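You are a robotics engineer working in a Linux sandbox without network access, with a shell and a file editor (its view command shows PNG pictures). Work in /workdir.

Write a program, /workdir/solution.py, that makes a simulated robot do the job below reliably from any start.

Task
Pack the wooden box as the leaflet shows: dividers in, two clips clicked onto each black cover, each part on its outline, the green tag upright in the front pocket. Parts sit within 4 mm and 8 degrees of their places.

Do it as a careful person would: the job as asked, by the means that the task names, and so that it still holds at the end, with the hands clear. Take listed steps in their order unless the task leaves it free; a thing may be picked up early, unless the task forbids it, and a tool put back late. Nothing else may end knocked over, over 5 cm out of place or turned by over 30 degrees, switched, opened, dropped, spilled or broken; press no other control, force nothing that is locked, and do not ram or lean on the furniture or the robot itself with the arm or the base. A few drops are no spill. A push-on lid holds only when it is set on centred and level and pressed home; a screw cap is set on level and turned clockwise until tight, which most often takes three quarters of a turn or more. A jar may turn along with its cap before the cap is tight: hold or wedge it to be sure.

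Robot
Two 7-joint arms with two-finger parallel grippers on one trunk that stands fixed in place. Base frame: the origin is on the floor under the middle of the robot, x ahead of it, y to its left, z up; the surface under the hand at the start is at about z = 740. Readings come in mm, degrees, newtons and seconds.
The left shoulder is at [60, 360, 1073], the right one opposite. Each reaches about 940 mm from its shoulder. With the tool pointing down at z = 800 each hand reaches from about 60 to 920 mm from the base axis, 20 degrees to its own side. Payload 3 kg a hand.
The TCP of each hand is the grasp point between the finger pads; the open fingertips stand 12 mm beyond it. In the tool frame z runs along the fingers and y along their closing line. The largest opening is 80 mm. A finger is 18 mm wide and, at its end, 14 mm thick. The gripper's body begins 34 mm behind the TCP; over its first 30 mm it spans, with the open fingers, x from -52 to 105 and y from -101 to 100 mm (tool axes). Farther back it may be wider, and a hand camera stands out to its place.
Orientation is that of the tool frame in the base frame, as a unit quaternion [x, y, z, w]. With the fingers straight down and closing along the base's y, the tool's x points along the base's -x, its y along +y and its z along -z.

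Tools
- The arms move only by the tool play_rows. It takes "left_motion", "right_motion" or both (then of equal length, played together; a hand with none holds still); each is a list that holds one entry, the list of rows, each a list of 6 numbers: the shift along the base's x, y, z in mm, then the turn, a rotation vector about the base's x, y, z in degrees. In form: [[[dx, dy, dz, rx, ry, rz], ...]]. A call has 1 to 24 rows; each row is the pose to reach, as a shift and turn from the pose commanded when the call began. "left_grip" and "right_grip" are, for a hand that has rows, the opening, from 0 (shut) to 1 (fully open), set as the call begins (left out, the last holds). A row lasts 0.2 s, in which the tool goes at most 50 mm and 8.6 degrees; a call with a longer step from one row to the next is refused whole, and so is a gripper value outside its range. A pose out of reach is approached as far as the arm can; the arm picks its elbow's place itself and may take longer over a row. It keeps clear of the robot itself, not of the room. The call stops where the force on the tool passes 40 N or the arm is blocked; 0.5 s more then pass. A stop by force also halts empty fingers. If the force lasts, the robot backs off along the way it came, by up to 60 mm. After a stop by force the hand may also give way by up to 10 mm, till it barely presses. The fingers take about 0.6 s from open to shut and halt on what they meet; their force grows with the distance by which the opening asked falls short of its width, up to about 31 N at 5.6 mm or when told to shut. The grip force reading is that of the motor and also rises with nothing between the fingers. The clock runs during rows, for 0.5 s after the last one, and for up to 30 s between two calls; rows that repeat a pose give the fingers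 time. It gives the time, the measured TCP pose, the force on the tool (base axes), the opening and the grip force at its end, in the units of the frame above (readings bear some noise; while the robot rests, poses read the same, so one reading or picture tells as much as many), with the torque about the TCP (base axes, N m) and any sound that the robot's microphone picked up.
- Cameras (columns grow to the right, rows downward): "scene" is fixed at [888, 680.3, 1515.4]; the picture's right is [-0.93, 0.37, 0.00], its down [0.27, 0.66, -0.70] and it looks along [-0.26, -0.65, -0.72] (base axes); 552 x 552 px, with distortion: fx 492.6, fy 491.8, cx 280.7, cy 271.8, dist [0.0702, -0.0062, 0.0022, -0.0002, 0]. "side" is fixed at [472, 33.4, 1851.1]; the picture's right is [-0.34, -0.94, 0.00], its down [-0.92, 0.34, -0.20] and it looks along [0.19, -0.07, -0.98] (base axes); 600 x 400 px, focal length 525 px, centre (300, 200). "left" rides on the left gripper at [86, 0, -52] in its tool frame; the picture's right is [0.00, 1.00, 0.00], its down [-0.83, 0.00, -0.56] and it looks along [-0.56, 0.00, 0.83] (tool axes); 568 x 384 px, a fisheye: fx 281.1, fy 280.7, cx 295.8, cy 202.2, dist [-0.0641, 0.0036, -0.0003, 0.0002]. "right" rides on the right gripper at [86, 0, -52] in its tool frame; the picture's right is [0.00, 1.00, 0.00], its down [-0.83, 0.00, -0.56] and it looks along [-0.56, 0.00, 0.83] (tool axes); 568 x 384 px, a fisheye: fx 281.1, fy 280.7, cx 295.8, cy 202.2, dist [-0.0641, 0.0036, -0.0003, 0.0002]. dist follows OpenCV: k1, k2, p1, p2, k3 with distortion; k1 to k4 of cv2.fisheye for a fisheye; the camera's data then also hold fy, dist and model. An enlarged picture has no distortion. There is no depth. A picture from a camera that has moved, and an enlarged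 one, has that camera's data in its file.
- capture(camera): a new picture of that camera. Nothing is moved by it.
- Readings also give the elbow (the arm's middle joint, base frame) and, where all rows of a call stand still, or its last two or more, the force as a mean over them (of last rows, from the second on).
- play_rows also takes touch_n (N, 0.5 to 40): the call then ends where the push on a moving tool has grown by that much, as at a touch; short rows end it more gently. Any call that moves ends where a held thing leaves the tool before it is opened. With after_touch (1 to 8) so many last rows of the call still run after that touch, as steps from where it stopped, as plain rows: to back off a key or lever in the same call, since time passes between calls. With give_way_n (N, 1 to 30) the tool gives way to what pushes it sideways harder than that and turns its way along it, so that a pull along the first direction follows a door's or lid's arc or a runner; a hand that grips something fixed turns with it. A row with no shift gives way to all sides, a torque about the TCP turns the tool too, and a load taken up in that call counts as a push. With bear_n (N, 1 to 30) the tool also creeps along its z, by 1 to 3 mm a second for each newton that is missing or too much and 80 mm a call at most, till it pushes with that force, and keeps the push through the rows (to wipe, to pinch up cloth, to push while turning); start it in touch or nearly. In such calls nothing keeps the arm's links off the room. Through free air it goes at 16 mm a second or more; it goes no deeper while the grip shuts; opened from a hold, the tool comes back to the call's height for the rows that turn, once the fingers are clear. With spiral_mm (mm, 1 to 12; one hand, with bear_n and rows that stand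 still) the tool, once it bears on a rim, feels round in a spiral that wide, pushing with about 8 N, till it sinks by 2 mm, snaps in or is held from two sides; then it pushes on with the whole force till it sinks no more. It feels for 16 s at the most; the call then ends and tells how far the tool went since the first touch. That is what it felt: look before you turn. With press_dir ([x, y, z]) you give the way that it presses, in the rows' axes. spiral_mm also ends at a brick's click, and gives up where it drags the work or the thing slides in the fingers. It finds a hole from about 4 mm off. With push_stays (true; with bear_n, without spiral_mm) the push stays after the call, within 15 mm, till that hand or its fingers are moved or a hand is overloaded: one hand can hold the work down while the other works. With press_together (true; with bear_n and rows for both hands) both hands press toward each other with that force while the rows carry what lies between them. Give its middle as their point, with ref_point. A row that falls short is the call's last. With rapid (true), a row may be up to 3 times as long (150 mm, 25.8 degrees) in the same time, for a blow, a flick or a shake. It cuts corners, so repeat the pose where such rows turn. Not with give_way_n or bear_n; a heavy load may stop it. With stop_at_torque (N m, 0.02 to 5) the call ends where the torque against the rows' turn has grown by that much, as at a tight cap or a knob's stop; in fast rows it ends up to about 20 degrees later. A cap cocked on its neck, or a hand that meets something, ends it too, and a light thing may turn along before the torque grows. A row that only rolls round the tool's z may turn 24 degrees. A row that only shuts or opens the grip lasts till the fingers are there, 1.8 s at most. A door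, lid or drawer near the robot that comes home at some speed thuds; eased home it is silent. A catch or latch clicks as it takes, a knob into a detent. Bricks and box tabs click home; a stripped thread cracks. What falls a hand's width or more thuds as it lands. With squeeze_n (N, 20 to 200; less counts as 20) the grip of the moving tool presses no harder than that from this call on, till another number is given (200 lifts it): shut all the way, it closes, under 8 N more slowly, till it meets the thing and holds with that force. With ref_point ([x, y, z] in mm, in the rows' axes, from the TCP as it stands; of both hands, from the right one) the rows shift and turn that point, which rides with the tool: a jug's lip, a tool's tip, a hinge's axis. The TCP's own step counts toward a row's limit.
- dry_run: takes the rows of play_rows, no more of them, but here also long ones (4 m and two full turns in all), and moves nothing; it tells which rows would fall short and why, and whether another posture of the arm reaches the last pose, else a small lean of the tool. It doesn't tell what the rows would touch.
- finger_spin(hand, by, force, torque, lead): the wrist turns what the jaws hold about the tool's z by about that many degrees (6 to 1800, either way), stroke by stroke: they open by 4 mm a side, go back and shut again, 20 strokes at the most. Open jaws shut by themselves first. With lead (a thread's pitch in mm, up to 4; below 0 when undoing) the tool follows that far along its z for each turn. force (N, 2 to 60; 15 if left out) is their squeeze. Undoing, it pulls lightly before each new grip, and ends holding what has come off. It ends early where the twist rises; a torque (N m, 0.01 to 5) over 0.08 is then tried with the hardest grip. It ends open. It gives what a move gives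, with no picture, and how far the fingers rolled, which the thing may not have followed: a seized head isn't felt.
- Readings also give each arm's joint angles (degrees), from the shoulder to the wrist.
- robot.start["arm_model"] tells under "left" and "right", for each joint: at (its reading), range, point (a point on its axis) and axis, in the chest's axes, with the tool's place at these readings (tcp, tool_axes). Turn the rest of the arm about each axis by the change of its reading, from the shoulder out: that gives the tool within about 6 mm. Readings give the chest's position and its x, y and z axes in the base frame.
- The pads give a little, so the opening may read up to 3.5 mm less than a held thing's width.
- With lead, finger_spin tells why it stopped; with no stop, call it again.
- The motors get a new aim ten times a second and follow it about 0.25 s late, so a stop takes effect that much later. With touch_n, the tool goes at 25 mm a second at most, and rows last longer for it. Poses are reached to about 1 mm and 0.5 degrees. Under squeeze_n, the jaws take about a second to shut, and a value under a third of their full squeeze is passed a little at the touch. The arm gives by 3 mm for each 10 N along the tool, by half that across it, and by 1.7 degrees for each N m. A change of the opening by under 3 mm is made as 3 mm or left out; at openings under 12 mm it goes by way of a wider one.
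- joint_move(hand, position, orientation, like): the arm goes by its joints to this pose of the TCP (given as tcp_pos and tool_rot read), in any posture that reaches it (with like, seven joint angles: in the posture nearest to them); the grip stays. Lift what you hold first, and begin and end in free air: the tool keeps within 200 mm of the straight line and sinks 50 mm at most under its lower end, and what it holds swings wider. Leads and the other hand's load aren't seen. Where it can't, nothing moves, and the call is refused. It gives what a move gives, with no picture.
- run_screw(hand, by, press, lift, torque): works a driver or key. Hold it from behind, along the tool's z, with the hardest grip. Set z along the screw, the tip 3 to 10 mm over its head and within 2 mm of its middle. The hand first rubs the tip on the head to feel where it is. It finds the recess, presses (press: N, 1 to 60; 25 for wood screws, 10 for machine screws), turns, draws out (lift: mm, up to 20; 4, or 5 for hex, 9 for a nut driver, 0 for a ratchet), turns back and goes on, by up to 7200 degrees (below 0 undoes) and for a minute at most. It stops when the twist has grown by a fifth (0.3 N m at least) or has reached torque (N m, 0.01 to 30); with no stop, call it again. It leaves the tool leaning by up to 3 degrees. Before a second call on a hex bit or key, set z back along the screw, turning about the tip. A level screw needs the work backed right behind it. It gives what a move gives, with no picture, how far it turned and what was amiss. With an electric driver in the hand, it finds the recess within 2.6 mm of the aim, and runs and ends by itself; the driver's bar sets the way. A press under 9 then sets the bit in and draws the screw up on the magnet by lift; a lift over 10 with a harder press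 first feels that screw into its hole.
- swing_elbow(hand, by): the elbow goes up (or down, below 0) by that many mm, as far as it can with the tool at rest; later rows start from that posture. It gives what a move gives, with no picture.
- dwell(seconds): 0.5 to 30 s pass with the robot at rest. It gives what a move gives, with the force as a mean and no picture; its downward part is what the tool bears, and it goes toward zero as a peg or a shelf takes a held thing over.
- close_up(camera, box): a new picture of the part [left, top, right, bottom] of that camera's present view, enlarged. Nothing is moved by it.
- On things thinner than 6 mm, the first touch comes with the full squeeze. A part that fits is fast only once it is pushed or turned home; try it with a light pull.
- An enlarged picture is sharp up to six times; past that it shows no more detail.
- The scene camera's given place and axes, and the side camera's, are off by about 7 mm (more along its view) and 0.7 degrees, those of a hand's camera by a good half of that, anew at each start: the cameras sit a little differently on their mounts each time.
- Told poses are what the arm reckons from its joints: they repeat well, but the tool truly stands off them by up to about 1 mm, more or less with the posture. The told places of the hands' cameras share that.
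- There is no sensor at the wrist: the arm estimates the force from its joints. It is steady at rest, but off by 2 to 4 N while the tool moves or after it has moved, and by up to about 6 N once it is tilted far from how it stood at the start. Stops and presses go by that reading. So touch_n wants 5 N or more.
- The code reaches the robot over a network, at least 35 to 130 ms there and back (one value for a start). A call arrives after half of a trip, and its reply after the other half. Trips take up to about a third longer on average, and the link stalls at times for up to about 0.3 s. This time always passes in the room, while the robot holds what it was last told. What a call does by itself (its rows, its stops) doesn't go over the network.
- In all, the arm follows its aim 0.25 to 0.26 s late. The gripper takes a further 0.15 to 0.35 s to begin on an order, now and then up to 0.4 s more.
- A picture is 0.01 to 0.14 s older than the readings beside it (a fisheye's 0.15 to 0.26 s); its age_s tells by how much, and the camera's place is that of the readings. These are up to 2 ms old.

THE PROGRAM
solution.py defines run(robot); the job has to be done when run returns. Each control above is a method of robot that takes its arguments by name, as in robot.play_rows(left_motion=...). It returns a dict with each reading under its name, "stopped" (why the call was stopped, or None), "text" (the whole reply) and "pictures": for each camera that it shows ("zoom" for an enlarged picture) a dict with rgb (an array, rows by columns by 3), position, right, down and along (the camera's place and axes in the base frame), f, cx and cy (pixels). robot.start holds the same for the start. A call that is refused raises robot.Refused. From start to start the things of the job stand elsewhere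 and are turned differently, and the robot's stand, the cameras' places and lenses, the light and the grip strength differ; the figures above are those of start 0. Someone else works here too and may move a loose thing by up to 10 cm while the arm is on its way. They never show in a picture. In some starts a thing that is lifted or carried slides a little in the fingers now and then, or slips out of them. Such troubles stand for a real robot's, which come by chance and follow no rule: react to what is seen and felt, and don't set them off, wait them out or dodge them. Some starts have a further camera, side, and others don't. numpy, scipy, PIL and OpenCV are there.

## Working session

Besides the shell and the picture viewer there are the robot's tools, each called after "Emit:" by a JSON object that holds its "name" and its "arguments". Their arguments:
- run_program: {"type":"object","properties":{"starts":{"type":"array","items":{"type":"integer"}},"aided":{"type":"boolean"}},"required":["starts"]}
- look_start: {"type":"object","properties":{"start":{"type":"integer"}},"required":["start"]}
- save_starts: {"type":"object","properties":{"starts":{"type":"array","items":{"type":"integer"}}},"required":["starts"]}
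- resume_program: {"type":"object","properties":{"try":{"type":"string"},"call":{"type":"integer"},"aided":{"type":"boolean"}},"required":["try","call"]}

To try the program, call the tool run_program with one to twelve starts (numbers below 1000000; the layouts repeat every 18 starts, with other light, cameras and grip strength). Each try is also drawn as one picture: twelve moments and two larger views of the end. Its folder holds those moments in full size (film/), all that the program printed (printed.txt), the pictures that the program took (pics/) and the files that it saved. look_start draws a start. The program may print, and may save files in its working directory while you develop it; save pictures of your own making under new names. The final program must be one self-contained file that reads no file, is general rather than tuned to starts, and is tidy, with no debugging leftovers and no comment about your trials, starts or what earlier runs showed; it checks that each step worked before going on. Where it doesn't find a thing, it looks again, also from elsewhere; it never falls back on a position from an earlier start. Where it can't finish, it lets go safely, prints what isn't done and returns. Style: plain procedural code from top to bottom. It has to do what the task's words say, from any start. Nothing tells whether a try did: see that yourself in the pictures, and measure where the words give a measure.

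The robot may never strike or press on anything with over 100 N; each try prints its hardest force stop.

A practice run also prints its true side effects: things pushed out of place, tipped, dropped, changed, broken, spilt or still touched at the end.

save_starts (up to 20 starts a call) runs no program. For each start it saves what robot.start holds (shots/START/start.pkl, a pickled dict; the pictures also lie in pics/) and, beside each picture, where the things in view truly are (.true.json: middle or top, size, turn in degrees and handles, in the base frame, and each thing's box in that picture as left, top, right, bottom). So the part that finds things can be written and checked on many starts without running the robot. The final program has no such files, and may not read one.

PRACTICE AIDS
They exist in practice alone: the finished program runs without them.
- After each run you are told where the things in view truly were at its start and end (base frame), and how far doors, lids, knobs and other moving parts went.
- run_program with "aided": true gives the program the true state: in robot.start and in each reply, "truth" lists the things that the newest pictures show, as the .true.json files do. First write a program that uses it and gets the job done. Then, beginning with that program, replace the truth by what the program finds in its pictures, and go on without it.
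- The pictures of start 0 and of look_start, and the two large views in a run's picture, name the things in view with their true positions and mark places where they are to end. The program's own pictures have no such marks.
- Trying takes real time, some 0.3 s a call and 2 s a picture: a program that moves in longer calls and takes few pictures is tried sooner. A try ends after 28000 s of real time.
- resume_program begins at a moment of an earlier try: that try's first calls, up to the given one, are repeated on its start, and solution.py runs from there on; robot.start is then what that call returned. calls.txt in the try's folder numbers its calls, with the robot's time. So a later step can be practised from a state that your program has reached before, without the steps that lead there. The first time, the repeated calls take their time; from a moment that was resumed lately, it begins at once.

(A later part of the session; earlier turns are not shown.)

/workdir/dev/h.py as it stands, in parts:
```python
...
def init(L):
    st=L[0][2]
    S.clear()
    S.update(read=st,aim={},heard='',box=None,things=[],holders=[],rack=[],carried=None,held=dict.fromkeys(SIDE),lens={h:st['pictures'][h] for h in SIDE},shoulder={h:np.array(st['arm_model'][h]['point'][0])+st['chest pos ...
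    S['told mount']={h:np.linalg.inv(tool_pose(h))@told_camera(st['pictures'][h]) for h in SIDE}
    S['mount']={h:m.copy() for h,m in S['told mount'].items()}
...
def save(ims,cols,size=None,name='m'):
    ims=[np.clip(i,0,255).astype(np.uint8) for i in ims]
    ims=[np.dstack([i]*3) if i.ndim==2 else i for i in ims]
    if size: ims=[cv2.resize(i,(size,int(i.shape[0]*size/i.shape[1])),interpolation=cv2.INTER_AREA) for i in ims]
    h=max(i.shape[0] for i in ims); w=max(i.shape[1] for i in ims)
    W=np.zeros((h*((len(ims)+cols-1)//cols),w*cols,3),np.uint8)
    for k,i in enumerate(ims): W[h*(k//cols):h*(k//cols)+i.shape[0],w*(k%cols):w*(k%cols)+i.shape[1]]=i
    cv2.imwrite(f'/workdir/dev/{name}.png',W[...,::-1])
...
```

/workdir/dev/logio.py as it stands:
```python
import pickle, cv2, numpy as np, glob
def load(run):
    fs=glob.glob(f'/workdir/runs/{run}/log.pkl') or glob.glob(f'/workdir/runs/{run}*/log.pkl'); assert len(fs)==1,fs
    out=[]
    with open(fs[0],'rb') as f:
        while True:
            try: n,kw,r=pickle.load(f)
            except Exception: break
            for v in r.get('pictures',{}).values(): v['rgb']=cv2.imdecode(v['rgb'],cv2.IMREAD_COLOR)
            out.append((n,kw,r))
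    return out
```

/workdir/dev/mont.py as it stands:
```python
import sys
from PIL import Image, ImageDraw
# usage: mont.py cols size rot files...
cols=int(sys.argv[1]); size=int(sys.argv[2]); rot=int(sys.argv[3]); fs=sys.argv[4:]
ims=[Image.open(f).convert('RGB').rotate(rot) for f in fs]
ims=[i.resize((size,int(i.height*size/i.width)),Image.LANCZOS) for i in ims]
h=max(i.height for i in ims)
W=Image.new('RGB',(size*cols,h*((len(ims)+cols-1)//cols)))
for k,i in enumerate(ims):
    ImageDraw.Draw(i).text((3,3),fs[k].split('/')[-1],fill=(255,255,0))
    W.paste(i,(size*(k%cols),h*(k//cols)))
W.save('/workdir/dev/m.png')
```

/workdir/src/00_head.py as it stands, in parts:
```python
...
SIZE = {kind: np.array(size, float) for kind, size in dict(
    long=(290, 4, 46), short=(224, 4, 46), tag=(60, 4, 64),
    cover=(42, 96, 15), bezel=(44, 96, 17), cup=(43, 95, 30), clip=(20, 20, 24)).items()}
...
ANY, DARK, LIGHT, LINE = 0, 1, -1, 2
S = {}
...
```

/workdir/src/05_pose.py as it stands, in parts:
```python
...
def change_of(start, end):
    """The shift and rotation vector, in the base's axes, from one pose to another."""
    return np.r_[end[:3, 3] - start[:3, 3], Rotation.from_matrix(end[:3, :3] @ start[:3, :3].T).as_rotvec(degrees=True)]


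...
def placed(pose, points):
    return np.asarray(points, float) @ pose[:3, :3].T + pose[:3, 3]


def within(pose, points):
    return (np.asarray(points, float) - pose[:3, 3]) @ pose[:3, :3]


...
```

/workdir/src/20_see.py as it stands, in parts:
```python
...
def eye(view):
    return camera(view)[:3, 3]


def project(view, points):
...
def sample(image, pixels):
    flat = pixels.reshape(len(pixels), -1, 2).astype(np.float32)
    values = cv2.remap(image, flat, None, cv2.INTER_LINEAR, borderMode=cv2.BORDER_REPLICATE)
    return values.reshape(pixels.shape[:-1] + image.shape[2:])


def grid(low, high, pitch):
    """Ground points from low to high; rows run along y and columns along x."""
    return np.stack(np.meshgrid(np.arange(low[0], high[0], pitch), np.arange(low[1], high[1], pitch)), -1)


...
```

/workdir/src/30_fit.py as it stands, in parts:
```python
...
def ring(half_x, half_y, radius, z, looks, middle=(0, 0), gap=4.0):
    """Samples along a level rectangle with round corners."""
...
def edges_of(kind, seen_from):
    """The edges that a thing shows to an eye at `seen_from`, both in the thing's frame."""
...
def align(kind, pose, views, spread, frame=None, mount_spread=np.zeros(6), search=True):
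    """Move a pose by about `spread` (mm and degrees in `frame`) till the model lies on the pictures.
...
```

View /workdir/runs/014_start11/film.png

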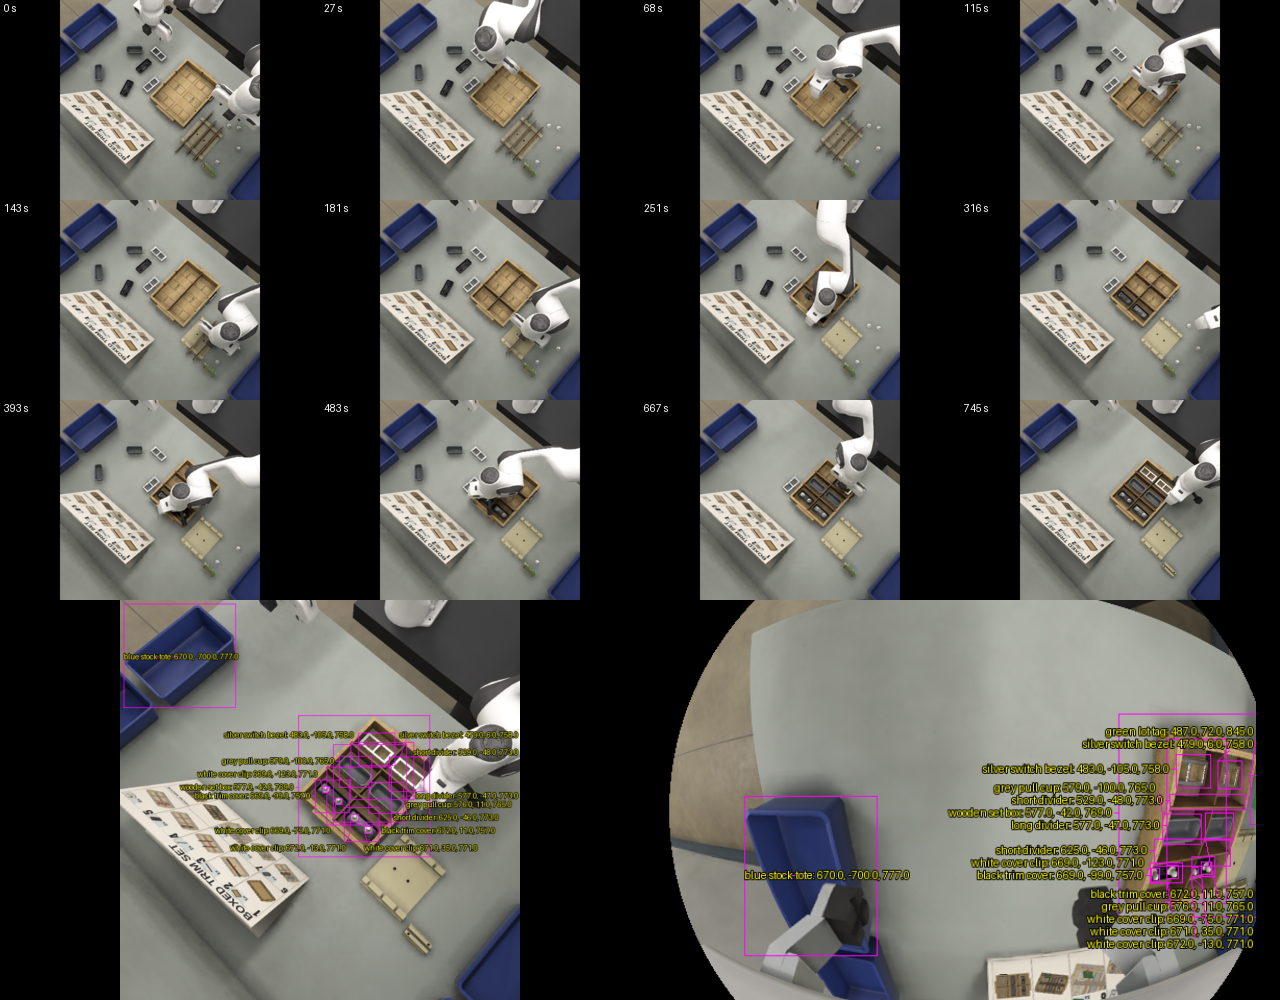

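```bash
cd /workdir; sed -n '1,12p;170,222p' runs/014_start11/calls.txt | cut -c1-150; ls -l --time-style=full-iso runs/014_start11 | awk '{print $7,$9}' | cut -c1-8,19- | sort | awk 'NR%8==1'; python dev/mont.py 4 480 0 runs/014_start11/o0{486_inhand,487_box,479_measure,372_measure,377_measure,385_inhand,400_measure,450_measure}.jpg
```

```text
1 2.5 s play_rows
2 3.3 s play_rows
3 6.3 s play_rows
4 6.4 s capture
5 8.4 s play_rows
6 8.5 s capture
7 10.5 s play_rows
8 10.6 s capture
9 13.2 s play_rows
10 13.3 s capture
11 15.4 s play_rows
12 15.4 s capture
170 301.3 s capture
171 301.5 s close_up
172 308.5 s play_rows
173 309.3 s play_rows
174 310.1 s play_rows
175 315.5 s play_rows
176 317.7 s play_rows
177 317.8 s close_up
178 319.3 s play_rows
179 321.1 s play_rows
180 324.3 s play_rows
181 325.5 s play_rows
182 326.7 s play_rows
183 330.8 s play_rows
184 330.9 s close_up
185 331.0 s capture
186 331.2 s close_up
187 331.4 s close_up
188 332.6 s play_rows
189 336.2 s play_rows
190 337.2 s play_rows
191 338.2 s play_rows
192 339.2 s play_rows
193 340.0 s play_rows
194 340.8 s play_rows
195 341.6 s play_rows
196 342.5 s play_rows
197 343.3 s play_rows
198 344.1 s play_rows
199 344.9 s play_rows
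200 345.7 s play_rows
201 346.7 s play_rows
202 347.5 s play_rows
203 348.3 s play_rows
204 349.1 s play_rows
205 349.9 s play_rows
206 350.7 s play_rows
207 351.6 s play_rows
208 352.4 s play_rows
209 353.1 s play_rows
210 354.0 s play_rows
211 354.8 s play_rows
212 355.6 s play_rows
213 356.4 s play_rows
214 357.2 s play_rows
215 358.0 s play_rows
216 359.2 s play_rows
217 361.0 s play_rows
218 362.4 s play_rows
219 363.8 s play_rows
220 365.6 s play_rows
221 365.7 s capture
222 365.9 s close_up
 
12:13:38 o0069_box.jpg
12:14:40 state0095.pkl
12:16:19 o0131_inhand.jpg
12:17:42 o0170_box.jpg
12:19:19 o0221_box.jpg
12:20:47 o0269_box.jpg
12:22:29 o0320_box.jpg
12:24:18 o0371_box.jpg
12:25:23 state0400.pkl
12:26:45 o0435_inhand.jpg
12:28:03 o0474_box.jpg
12:28:53 notes.txt
```

View /workdir/dev/m.png

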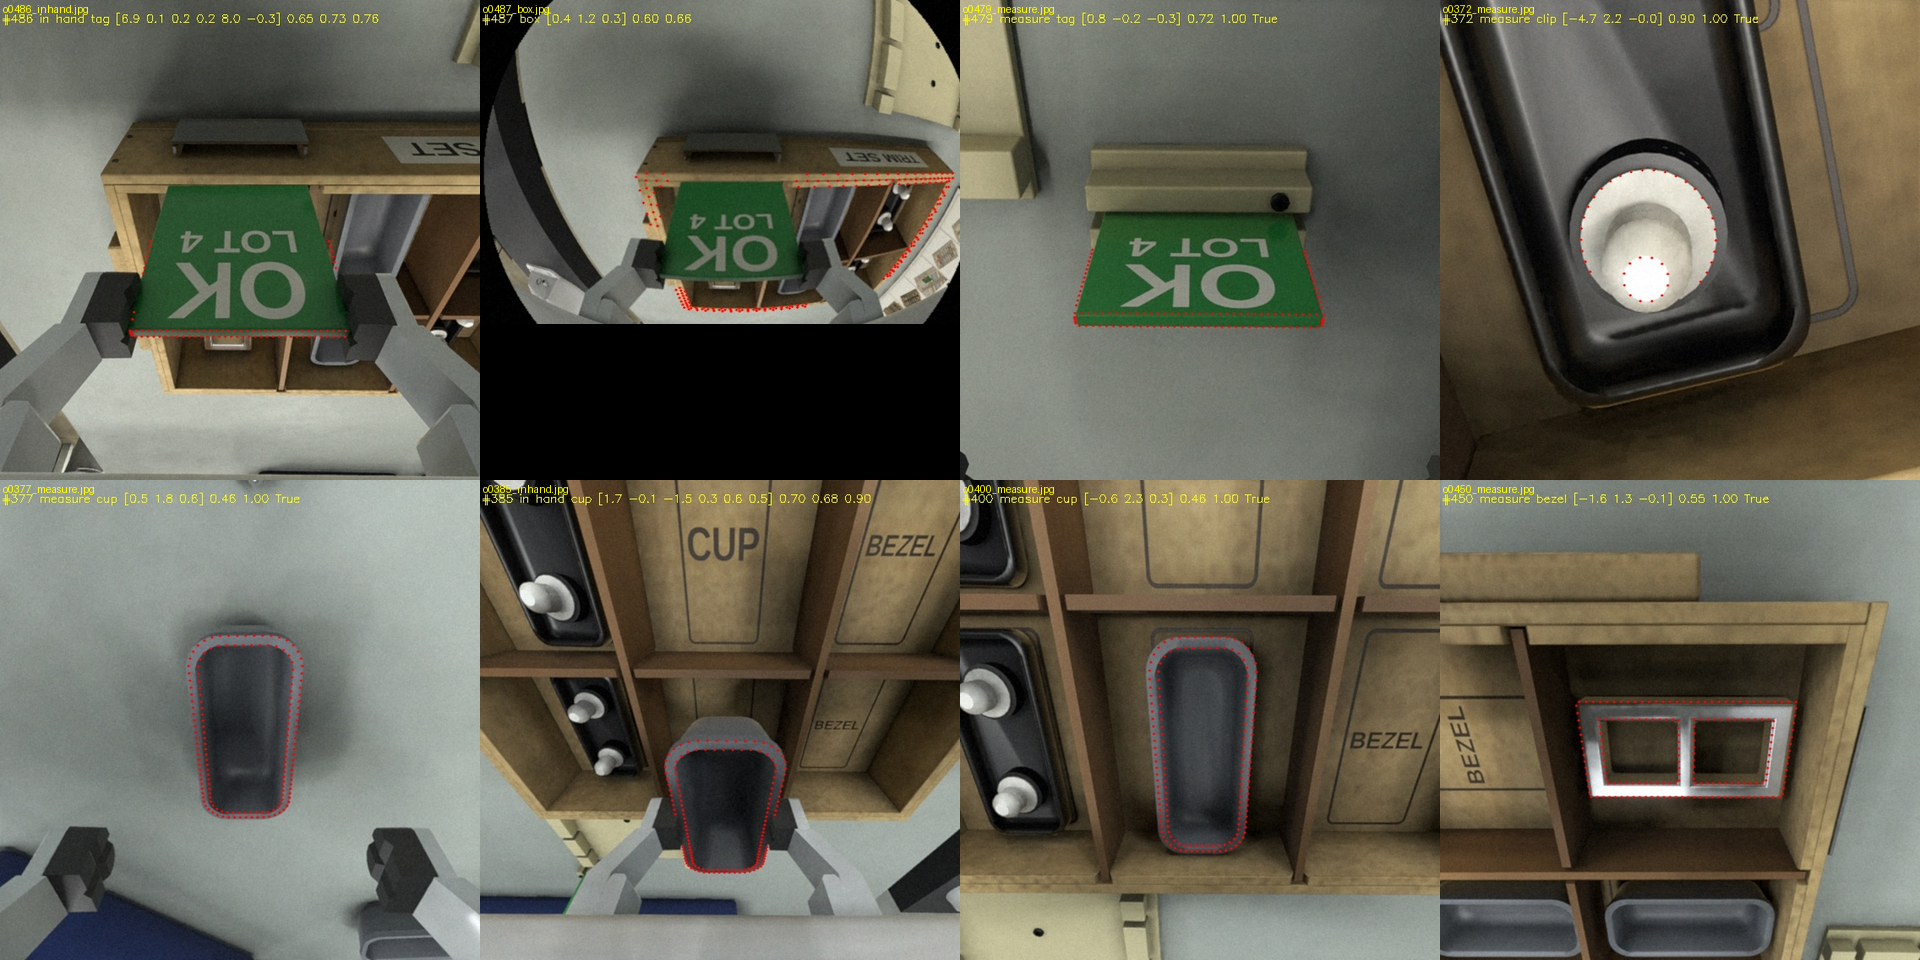

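```bash
cd /workdir; for d in runs/012_*; do echo $d $(stat -c %y $d/solution.py | cut -c12-19) $(stat -c %y $d/log.pkl | cut -c12-19) $(tail -1 $d/calls.txt); done; cat > dev/lg.py <<'E'
import sys; sys.path.insert(0,'/workdir/dev')
from logio import load
import numpy as np
from scipy.spatial.transform import Rotation
np.set_printoptions(precision=1,suppress=True,linewidth=220)
L=load(sys.argv[1]); a,b=int(sys.argv[2]),int(sys.argv[3]); h=sys.argv[4]
for i in range(a,min(b+1,len(L))):
    n,kw,r=L[i]
    if h+'_tcp_pos' not in r: print(i,n,r.get('refused','')); continue
    rows=kw.get(h+'_motion',[[[0]*6]])[0]
    e=Rotation.from_matrix(Rotation.from_quat(r[h+'_tool_rot']).as_matrix()@np.diag([-1.,1,-1])).as_euler('ZYX',degrees=True)
    print(i,'%.1f'%r['clock'],len(rows),np.array(rows[-1][:3]),{k[:7]:round(v,2) for k,v in kw.items() if 'motion' not in k and not isinstance(v,(str,list))} or '',np.array(r[h+'_tcp_pos']),e,'F',np.array(r[h+'_contact_force']),'w',r[h+'_width'],r.get('heard',''),(r['stopped'] or '')[:30])
E
python dev/lg.py 014_start11 335 370 left
```

```text
runs/012_start1 11:14:20 11:16:22 36 49.5 s play_rows
runs/012_start11 11:13:26 11:15:39 36 50.9 s play_rows
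runs/012_start14 11:15:01 11:16:57 36 51.1 s play_rows
runs/012_start16 11:14:04 11:16:07 36 49.9 s play_rows
runs/012_start2 11:15:13 11:17:04 36 50.1 s play_rows
runs/012_start3 11:13:27 11:15:36 36 50.3 s play_rows
runs/012_start4 11:14:19 11:16:27 36 52.0 s play_rows
runs/012_start5 11:14:20 11:16:29 36 50.7 s play_rows
runs/012_start6 11:13:17 11:15:27 36 51.5 s play_rows
runs/012_start8 11:13:27 11:15:40 36 51.0 s play_rows
335 506.6 3 [ 10.6  44.4 -15.2]  [ 674.1 -125.3  826.9] [-103.6   -0.2    0.1] F [-0.7 -0.8 -0.6] w 10.9  
336 510.2 15 [  0.    0.4 -41.2] {'touch_n': 8} [ 674.6 -125.3  785.8] [-103.8   -0.2    0.1] F [-0.8  0.6  0.3] w 10.9  
337 511.3 2 [-0.5  0.4 -0.6]  [ 673.8 -124.5  785.1] [-103.8    0.3    0.4] F [ 0.1 -0.2 -0.4] w 10.9  
338 512.3 2 [ 0.3 -0.4  0.1]  [ 673.8 -124.8  785.3] [-103.8   -0.2    0.1] F [-0.1  0.4 -0.3] w 10.9  
339 513.3 2 [ 0.3 -0.1 -0.1]  [ 674.6 -125.4  784.9] [-103.8   -0.2    0.1] F [-1.2  0.3  0.9] w 10.9  
340 514.1 1 [-0.4  0.4 -0.9]  [ 674.1 -124.6  784.3] [-103.6   -0.2    0.1] F [ 0.1 -0.1  0.1] w 10.9  
341 514.9 1 [ 0.  -0.3 -0.9]  [ 673.7 -124.7  783.1] [-103.8   -0.2    0.1] F [ 0.3 -1.6 -0.3] w 10.9  
342 515.7 1 [ 0.3 -0.2 -0.9]  [ 674.6 -125.4  782.2] [-103.8   -0.2    0.1] F [-0.7  0.4 -0.5] w 10.9  
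343 516.5 1 [-0.4  0.4 -0.9]  [ 674.2 -124.6  781.6] [-103.6   -0.2    0.1] F [-0.8 -0.2 -0.1] w 10.9  
344 517.3 1 [-0.1 -0.3 -0.9]  [ 673.3 -125.1  780.5] [-103.6   -0.2    0.1] F [-0.8  0.2  0.8] w 10.9  
345 518.1 1 [ 0.7  0.1 -0.9]  [ 674.8 -125.5  780.7] [-103.8   -0.3    0.2] F [-2.  -0.5  3.4] w 10.9  
346 518.9 1 [-0.5  0.5 -0.9]  [ 674.4 -125.1  780.6] [-103.8   -0.3    0.2] F [-1.5 -1.3  4.5] w 10.9  
347 519.7 1 [-0.2  0.1 -0.9]  [ 674.3 -125.   780.6] [-103.6   -0.4    0.3] F [-0.8 -1.8  5.4] w 10.9  
348 520.5 1 [-0.1  0.1 -0.9]  [ 674.  -124.7  780.4] [-103.6   -0.4    0.3] F [-0.9 -1.5  5.5] w 10.9  
349 521.3 1 [ 0.1 -0.2 -0.9]  [ 674.  -124.6  780.4] [-103.6   -0.4    0.3] F [-1.3 -1.3  7. ] w 10.9  
350 522.1 1 [ 0.1 -0.3 -0.9]  [ 674.8 -125.3  780.4] [-103.6   -0.3    0.4] F [-1.7  1.   8.3] w 10.9  
351 522.9 1 [-0.5  0.3 -0.9]  [ 674.5 -125.4  780.4] [-103.6   -0.4    0.5] F [0.1 0.3 9.2] w 10.9  
352 523.7 1 [-0.3  0.4 -0.9]  [ 674.5 -125.3  780.3] [-103.6   -0.4    0.5] F [-1.1  0.  10.4] w 10.9  
353 524.5 1 [-0.3  0.3 -0.9]  [ 674.6 -125.3  780.3] [-103.6   -0.4    0.5] F [-1.5  0.3 12. ] w 10.9  
354 525.4 1 [-0.4  0.3 -0.9]  [ 674.4 -125.2  780.2] [-103.6   -0.5    0.6] F [ 0.3  0.  13.5] w 10.9  
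355 526.2 1 [-0.2  0.2 -0.9]  [ 674.3 -125.2  780.1] [-103.6   -0.5    0.6] F [-1.4 -0.3 15.8] w 10.9  
356 527.0 1 [-0.1  0.2 -0.9]  [ 674.4 -125.1  780.2] [-103.6   -0.5    0.6] F [-1.  -0.3 15.4] w 10.9  
357 527.8 1 [-0.2  0.1 -0.9]  [ 674.4 -124.9  779.2] [-103.6   -0.4    0.5] F [-0.7  0.3 15.4] w 10.9 snap 
358 528.6 1 [-0.2 -0.   1.2]  [ 674.3 -124.9  779.3] [-103.6   -0.4    0.7] F [ 0.7 -0.6 13.6] w 10.9  
359 529.4 1 [-0.1 -0.   1.2]  [ 674.2 -124.8  779.3] [-103.8   -0.5    0.6] F [ 0.1 -1.9 12.1] w 10.9  
360 530.2 1 [-0.1 -0.1  1.2]  [ 673.7 -124.8  779.4] [-103.6   -0.4    0.5] F [ 1.8 -1.2 10.2] w 10.9  
361 531.0 1 [ 0.3 -0.1  1.2]  [ 673.6 -124.8  779.4] [-103.8   -0.4    0.5] F [-0.1 -1.1  9.3] w 10.9  
362 531.8 1 [ 0.4 -0.1  1.2]  [ 673.5 -124.7  779.5] [-103.8   -0.4    0.5] F [ 0.6 -1.6  7.5] w 10.9  
363 532.6 1 [ 0.5 -0.2  1.2]  [ 673.2 -124.3  779.5] [-103.8   -0.3    0.4] F [-0.4 -0.5  5.2] w 10.9  
364 533.4 1 [ 0.7 -0.5  1.2]  [ 673.5 -124.5  779.5] [-103.6   -0.3    0.2] F [-1.1  0.   4. ] w 10.9  
365 534.2 1 [ 0.5 -0.3  1.2]  [ 673.7 -124.6  779.5] [-103.6   -0.3    0.2] F [-0.7 -0.4  2.7] w 10.9  
366 535.2 1 [0. 0. 0.] {'left_gr': 0.28} [ 673.8 -124.6  779.5] [-103.6   -0.3    0.2] F [ 0.2 -0.8  2.6] w 21.8  
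367 537.0 6 [ 0.  0. 22.]  [ 674.  -124.7  800.4] [-103.6   -0.3    0.2] F [ 0.6  1.5 -0.4] w 21.8  
368 538.4 4 [ 0.  0. 45.]  [ 673.6 -124.1  845.5] [-103.6   -0.3    0.2] F [-0.8 -0.8 -0.4] w 21.8  
369 539.8 1 [0. 0. 0.] {'left_gr': 1.0} [ 673.6 -124.1  845.3] [-103.6   -0.3    0.2] F [-0.8 -0.8 -0.4] w 79.6  
370 541.6 6 [ -9.1 -34.7  44.1]  [ 664.1 -158.8  889.1] [-103.6   -0.3    0.2] F [-0.3  0.1  1.1] w 79.6  
```

```bash
cd /workdir; cat >> dev/h.py <<'E'
import pickle
note=lambda *a,**k:None
def fits(run,kinds=None):
    L=load(run); init(L); out=[]; f=open(f'/workdir/runs/{run}/fits.pkl','rb')
    while True:
        try: d=pickle.load(f)
        except EOFError: break
        if kinds and d['kind'] not in kinds: continue
        n,kw,r=L[d['n']]
        if n not in('capture','close_up'): continue
        pic=r['pictures']['zoom' if n=='close_up' else kw['camera']]
        d['view']=dict(pic,hand=d['hand'],tool=d['tool'],blocks=d['blocks'],colour=pic['rgb'].astype(np.float32)); d['run']=run; out.append(d)
    return out
def refit(d,pose=None,spread=None,search=True):
    S.update(d['S']); S['mount']=dict(S['mount']); S['carried']=dict(kind=d['kind']) if d['frame'] is not None else None
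    return align(d['kind'],d['pose'] if pose is None else pose,[d['view']],d['spread'] if spread is None else spread,d['frame'],search=search)
def rect(d,pose,z,half=(30,56),pitch=0.2):
    S.update(d['S']); g=grid(-np.array(half),half,pitch); v=d['view']
    im=sample(v['colour'],project(v,placed(pose,np.dstack([g,np.full(g.shape[:2],z)]))))
    im=np.ascontiguousarray((255*(im/255)**0.7).astype(np.uint8))
    e=edges_of(d['kind'],within(pose,eye(v))); e=e[np.abs(e[:,2]-z)<1.1]
    for u in (e[:,:2]+half)/pitch: cv2.circle(im,tuple(np.rint(u*16).astype(int).tolist()),14,(255,0,0),-1,cv2.LINE_AA,4)
    return im
E
cat > dev/t3.py <<'E'
exec(open('/workdir/dev/h.py').read())
F=fits('014_start11',('cup','bezel'))
ims=[];seen=set()
for d in F:
    if d['n'] in seen: continue
    seen.add(d['n']); print(d['n'],d['kind'],within(d['out'][0],eye(d['view'])))
    ims.append(rect(d,d['out'][0],SIZE[d['kind']][2]))
save(ims,6)
E
python dev/t3.py
```

```text
377 cup [  0.52 -86.86 143.9 ]
385 cup [  0.15 -83.59  81.98]
400 cup [ -0.88 -52.09 191.71]
403 cup [ -1.64 -85.08 144.  ]
410 cup [ -0.77 -83.95  81.95]
425 cup [ -0.53 -51.25 191.67]
428 bezel [-84.67   0.49 131.44]
435 bezel [-85.51   1.98  72.45]
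450 bezel [-48.72  -0.6  191.82]
453 bezel [-84.29   1.34 131.45]
460 bezel [-84.72  -0.79  73.39]
475 bezel [-49.71   1.3  192.16]
```

View /workdir/dev/m.png

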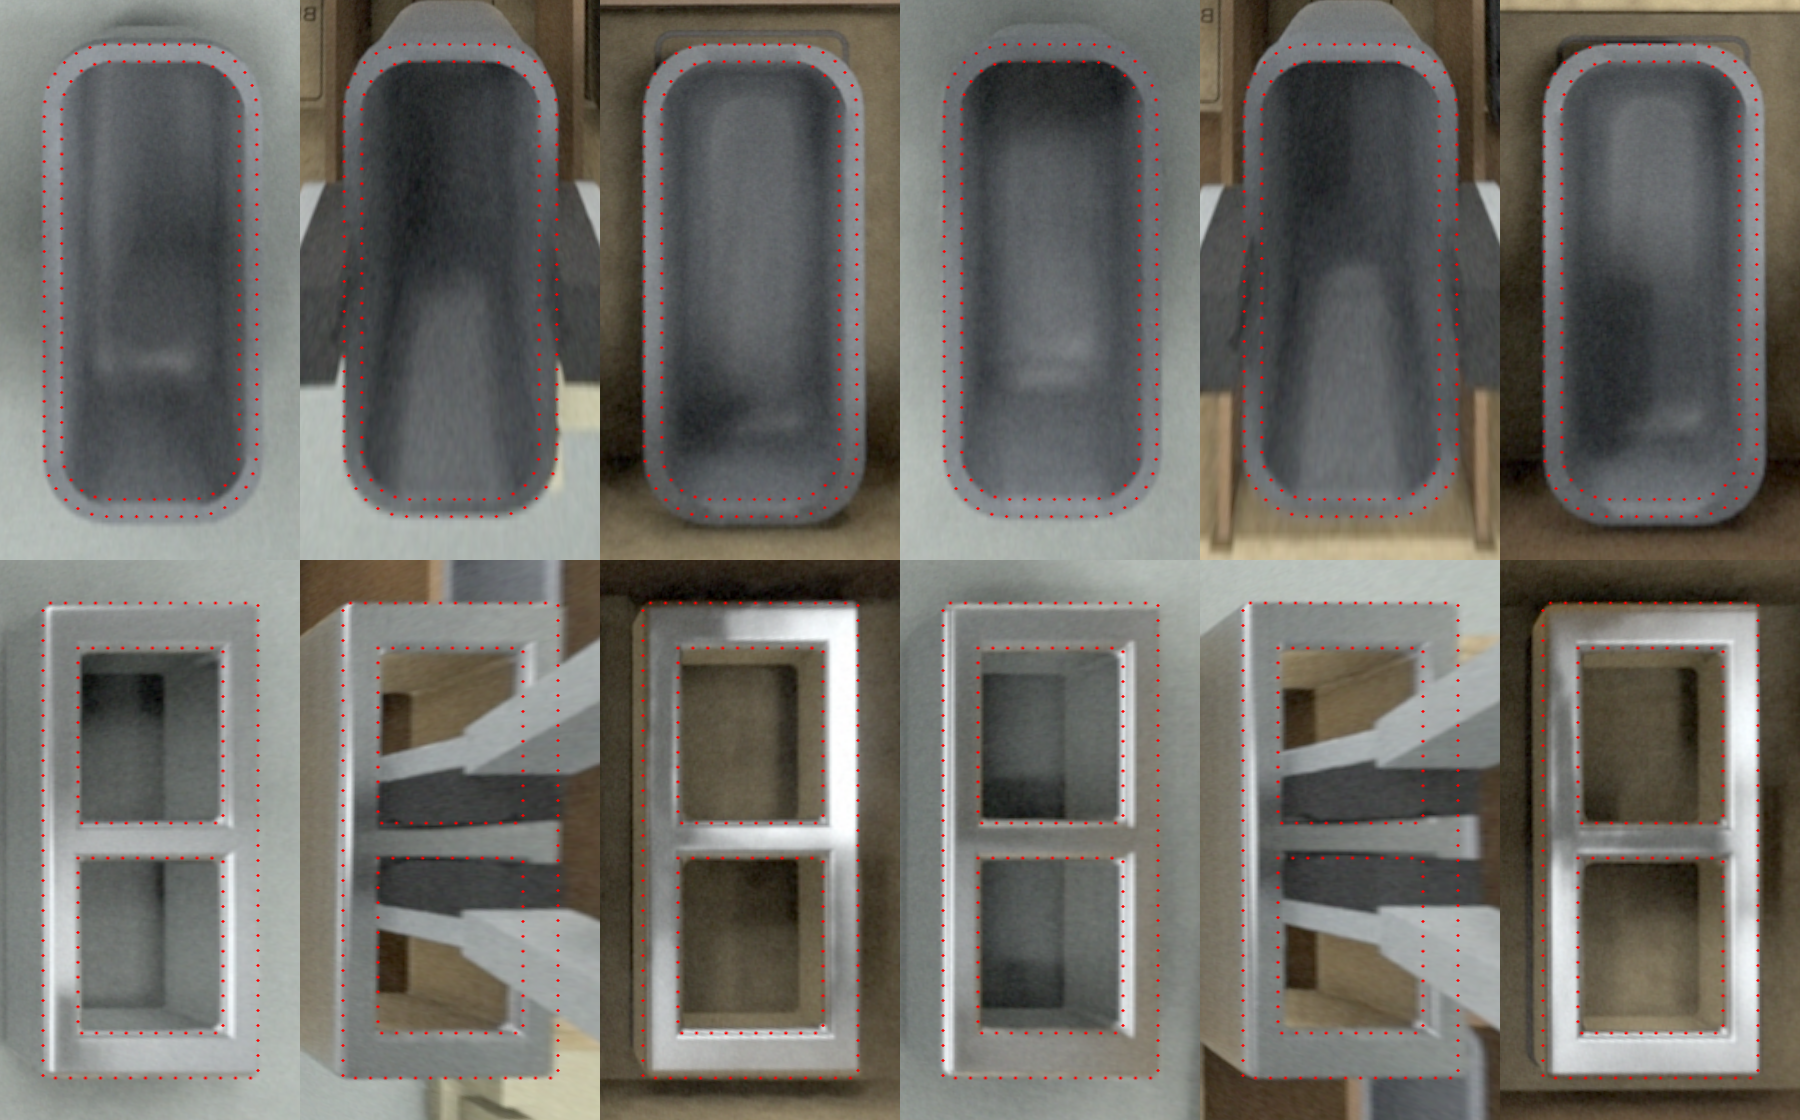

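```bash
cd /workdir; cat > dev/t3.py <<'E'
exec(open('/workdir/dev/h.py').read())
F=fits('014_start11',('cup','bezel')); seen=set(); F=[d for d in F if not(d['n'] in seen or seen.add(d['n']))]
old=edges_of
G=dict(ox=22,oy=48,r=13,ix=18.3,iy=44.3,ir=9.5,z=30); B=dict(ox=21.5,oy=47.5,wx=14.5,wy=17.5,c=21,z=17,wz=17)
def edges_of(kind,e):
    if kind=='cup': return np.vstack([ring(G['ox'],G['oy'],G['r'],G['z'],ANY,gap=3),ring(G['ix'],G['iy'],G['ir'],G['z'],DARK,gap=3)])
    return np.vstack([ring(B['ox'],B['oy'],0,B['z'],ANY,gap=3)]+[ring(B['wx'],B['wy'],0,B['wz'],ANY,(0,y),3) for y in(-B['c'],B['c'])])
for kind,D in(('cup',G),('bezel',B)):
  FF=[d for d in F if d['kind']==kind]
  for it in range(2):
    for k in D:
        o=D[k]; res=[]
        vals=o+np.array([-.6,-.3,0,.3,.6])*(3 if 'r' in k else 1)
        for v in vals:
            D[k]=v; res.append(np.mean([refit(d,d['out'][0],search=False)[1] for d in FF]))
        D[k]=vals[np.argmax(ndimage.uniform_filter1d(res,1))]
        if it: print(kind,k,vals,np.array(res))
  for d in FF:
    q,a,b=refit(d); print(d['n'],round(a,2),change_of(np.linalg.inv(d['tool'])@d['pose'],np.linalg.inv(d['tool'])@q))
E
python dev/t3.py
```

```text
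cup ox [21.4 21.7 22.  22.3 22.6] [0.57 0.72 0.83 0.81 0.65]
cup oy [47.4 47.7 48.  48.3 48.6] [0.76 0.79 0.83 0.81 0.77]
cup r [11.2 12.1 13.  13.9 14.8] [0.78 0.81 0.83 0.81 0.75]
cup ix [17.7 18.  18.3 18.6 18.9] [0.63 0.79 0.83 0.72 0.57]
cup iy [43.4 43.7 44.  44.3 44.6] [0.79 0.82 0.83 0.82 0.78]
cup ir [ 7.7  8.6  9.5 10.4 11.3] [0.78 0.79 0.83 0.82 0.78]
cup z [29.1 29.4 29.7 30.  30.3] [0.81 0.83 0.83 0.83 0.82]
377 0.91 [ 0.16  1.09 -0.   -0.   -0.   -0.42]
385 0.71 [-0.49 -0.15 -0.21  0.28  0.15  0.46]
400 0.94 [-3.03 -0.1   0.02 -0.    0.   -0.23]
403 0.82 [-0.8  -1.49 -0.   -0.   -0.    0.33]
410 0.67 [-0.32 -0.12  0.24  0.31  0.43 -0.1 ]
425 0.94 [-1.78  0.34  0.01  0.   -0.    0.26]
bezel ox [20.9 21.2 21.5 21.8 22.1] [0.59 0.62 0.65 0.65 0.6 ]
bezel oy [46.3 46.6 46.9 47.2 47.5] [0.58 0.63 0.65 0.6  0.58]
bezel wx [13.6 13.9 14.2 14.5 14.8] [0.63 0.66 0.65 0.6  0.56]
bezel wy [17.2 17.5 17.8 18.1 18.4] [0.6  0.63 0.66 0.62 0.57]
bezel c [20.4 20.7 21.  21.3 21.6] [0.58 0.64 0.66 0.62 0.58]
bezel z [16.4 16.7 17.  17.3 17.6] [0.63 0.67 0.66 0.64 0.62]
bezel wz [16.4 16.7 17.  17.3 17.6] [0.65 0.68 0.67 0.61 0.55]
428 0.7 [ 0.07  0.14 -0.   -0.    0.    0.11]
435 0.67 [ 0.23 -0.02 -0.69  0.23 -0.11 -0.23]
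450 0.35 [ 0.82  0.39  0.    0.   -0.    0.71]
453 0.77 [ 0.1  -0.03  0.    0.    0.   -0.09]
460 0.78 [-0.09 -0.33  0.69 -0.21 -0.16 -0.82]
475 0.58 [ 0.38 -1.51 -0.01 -0.    0.   -0.15]
```

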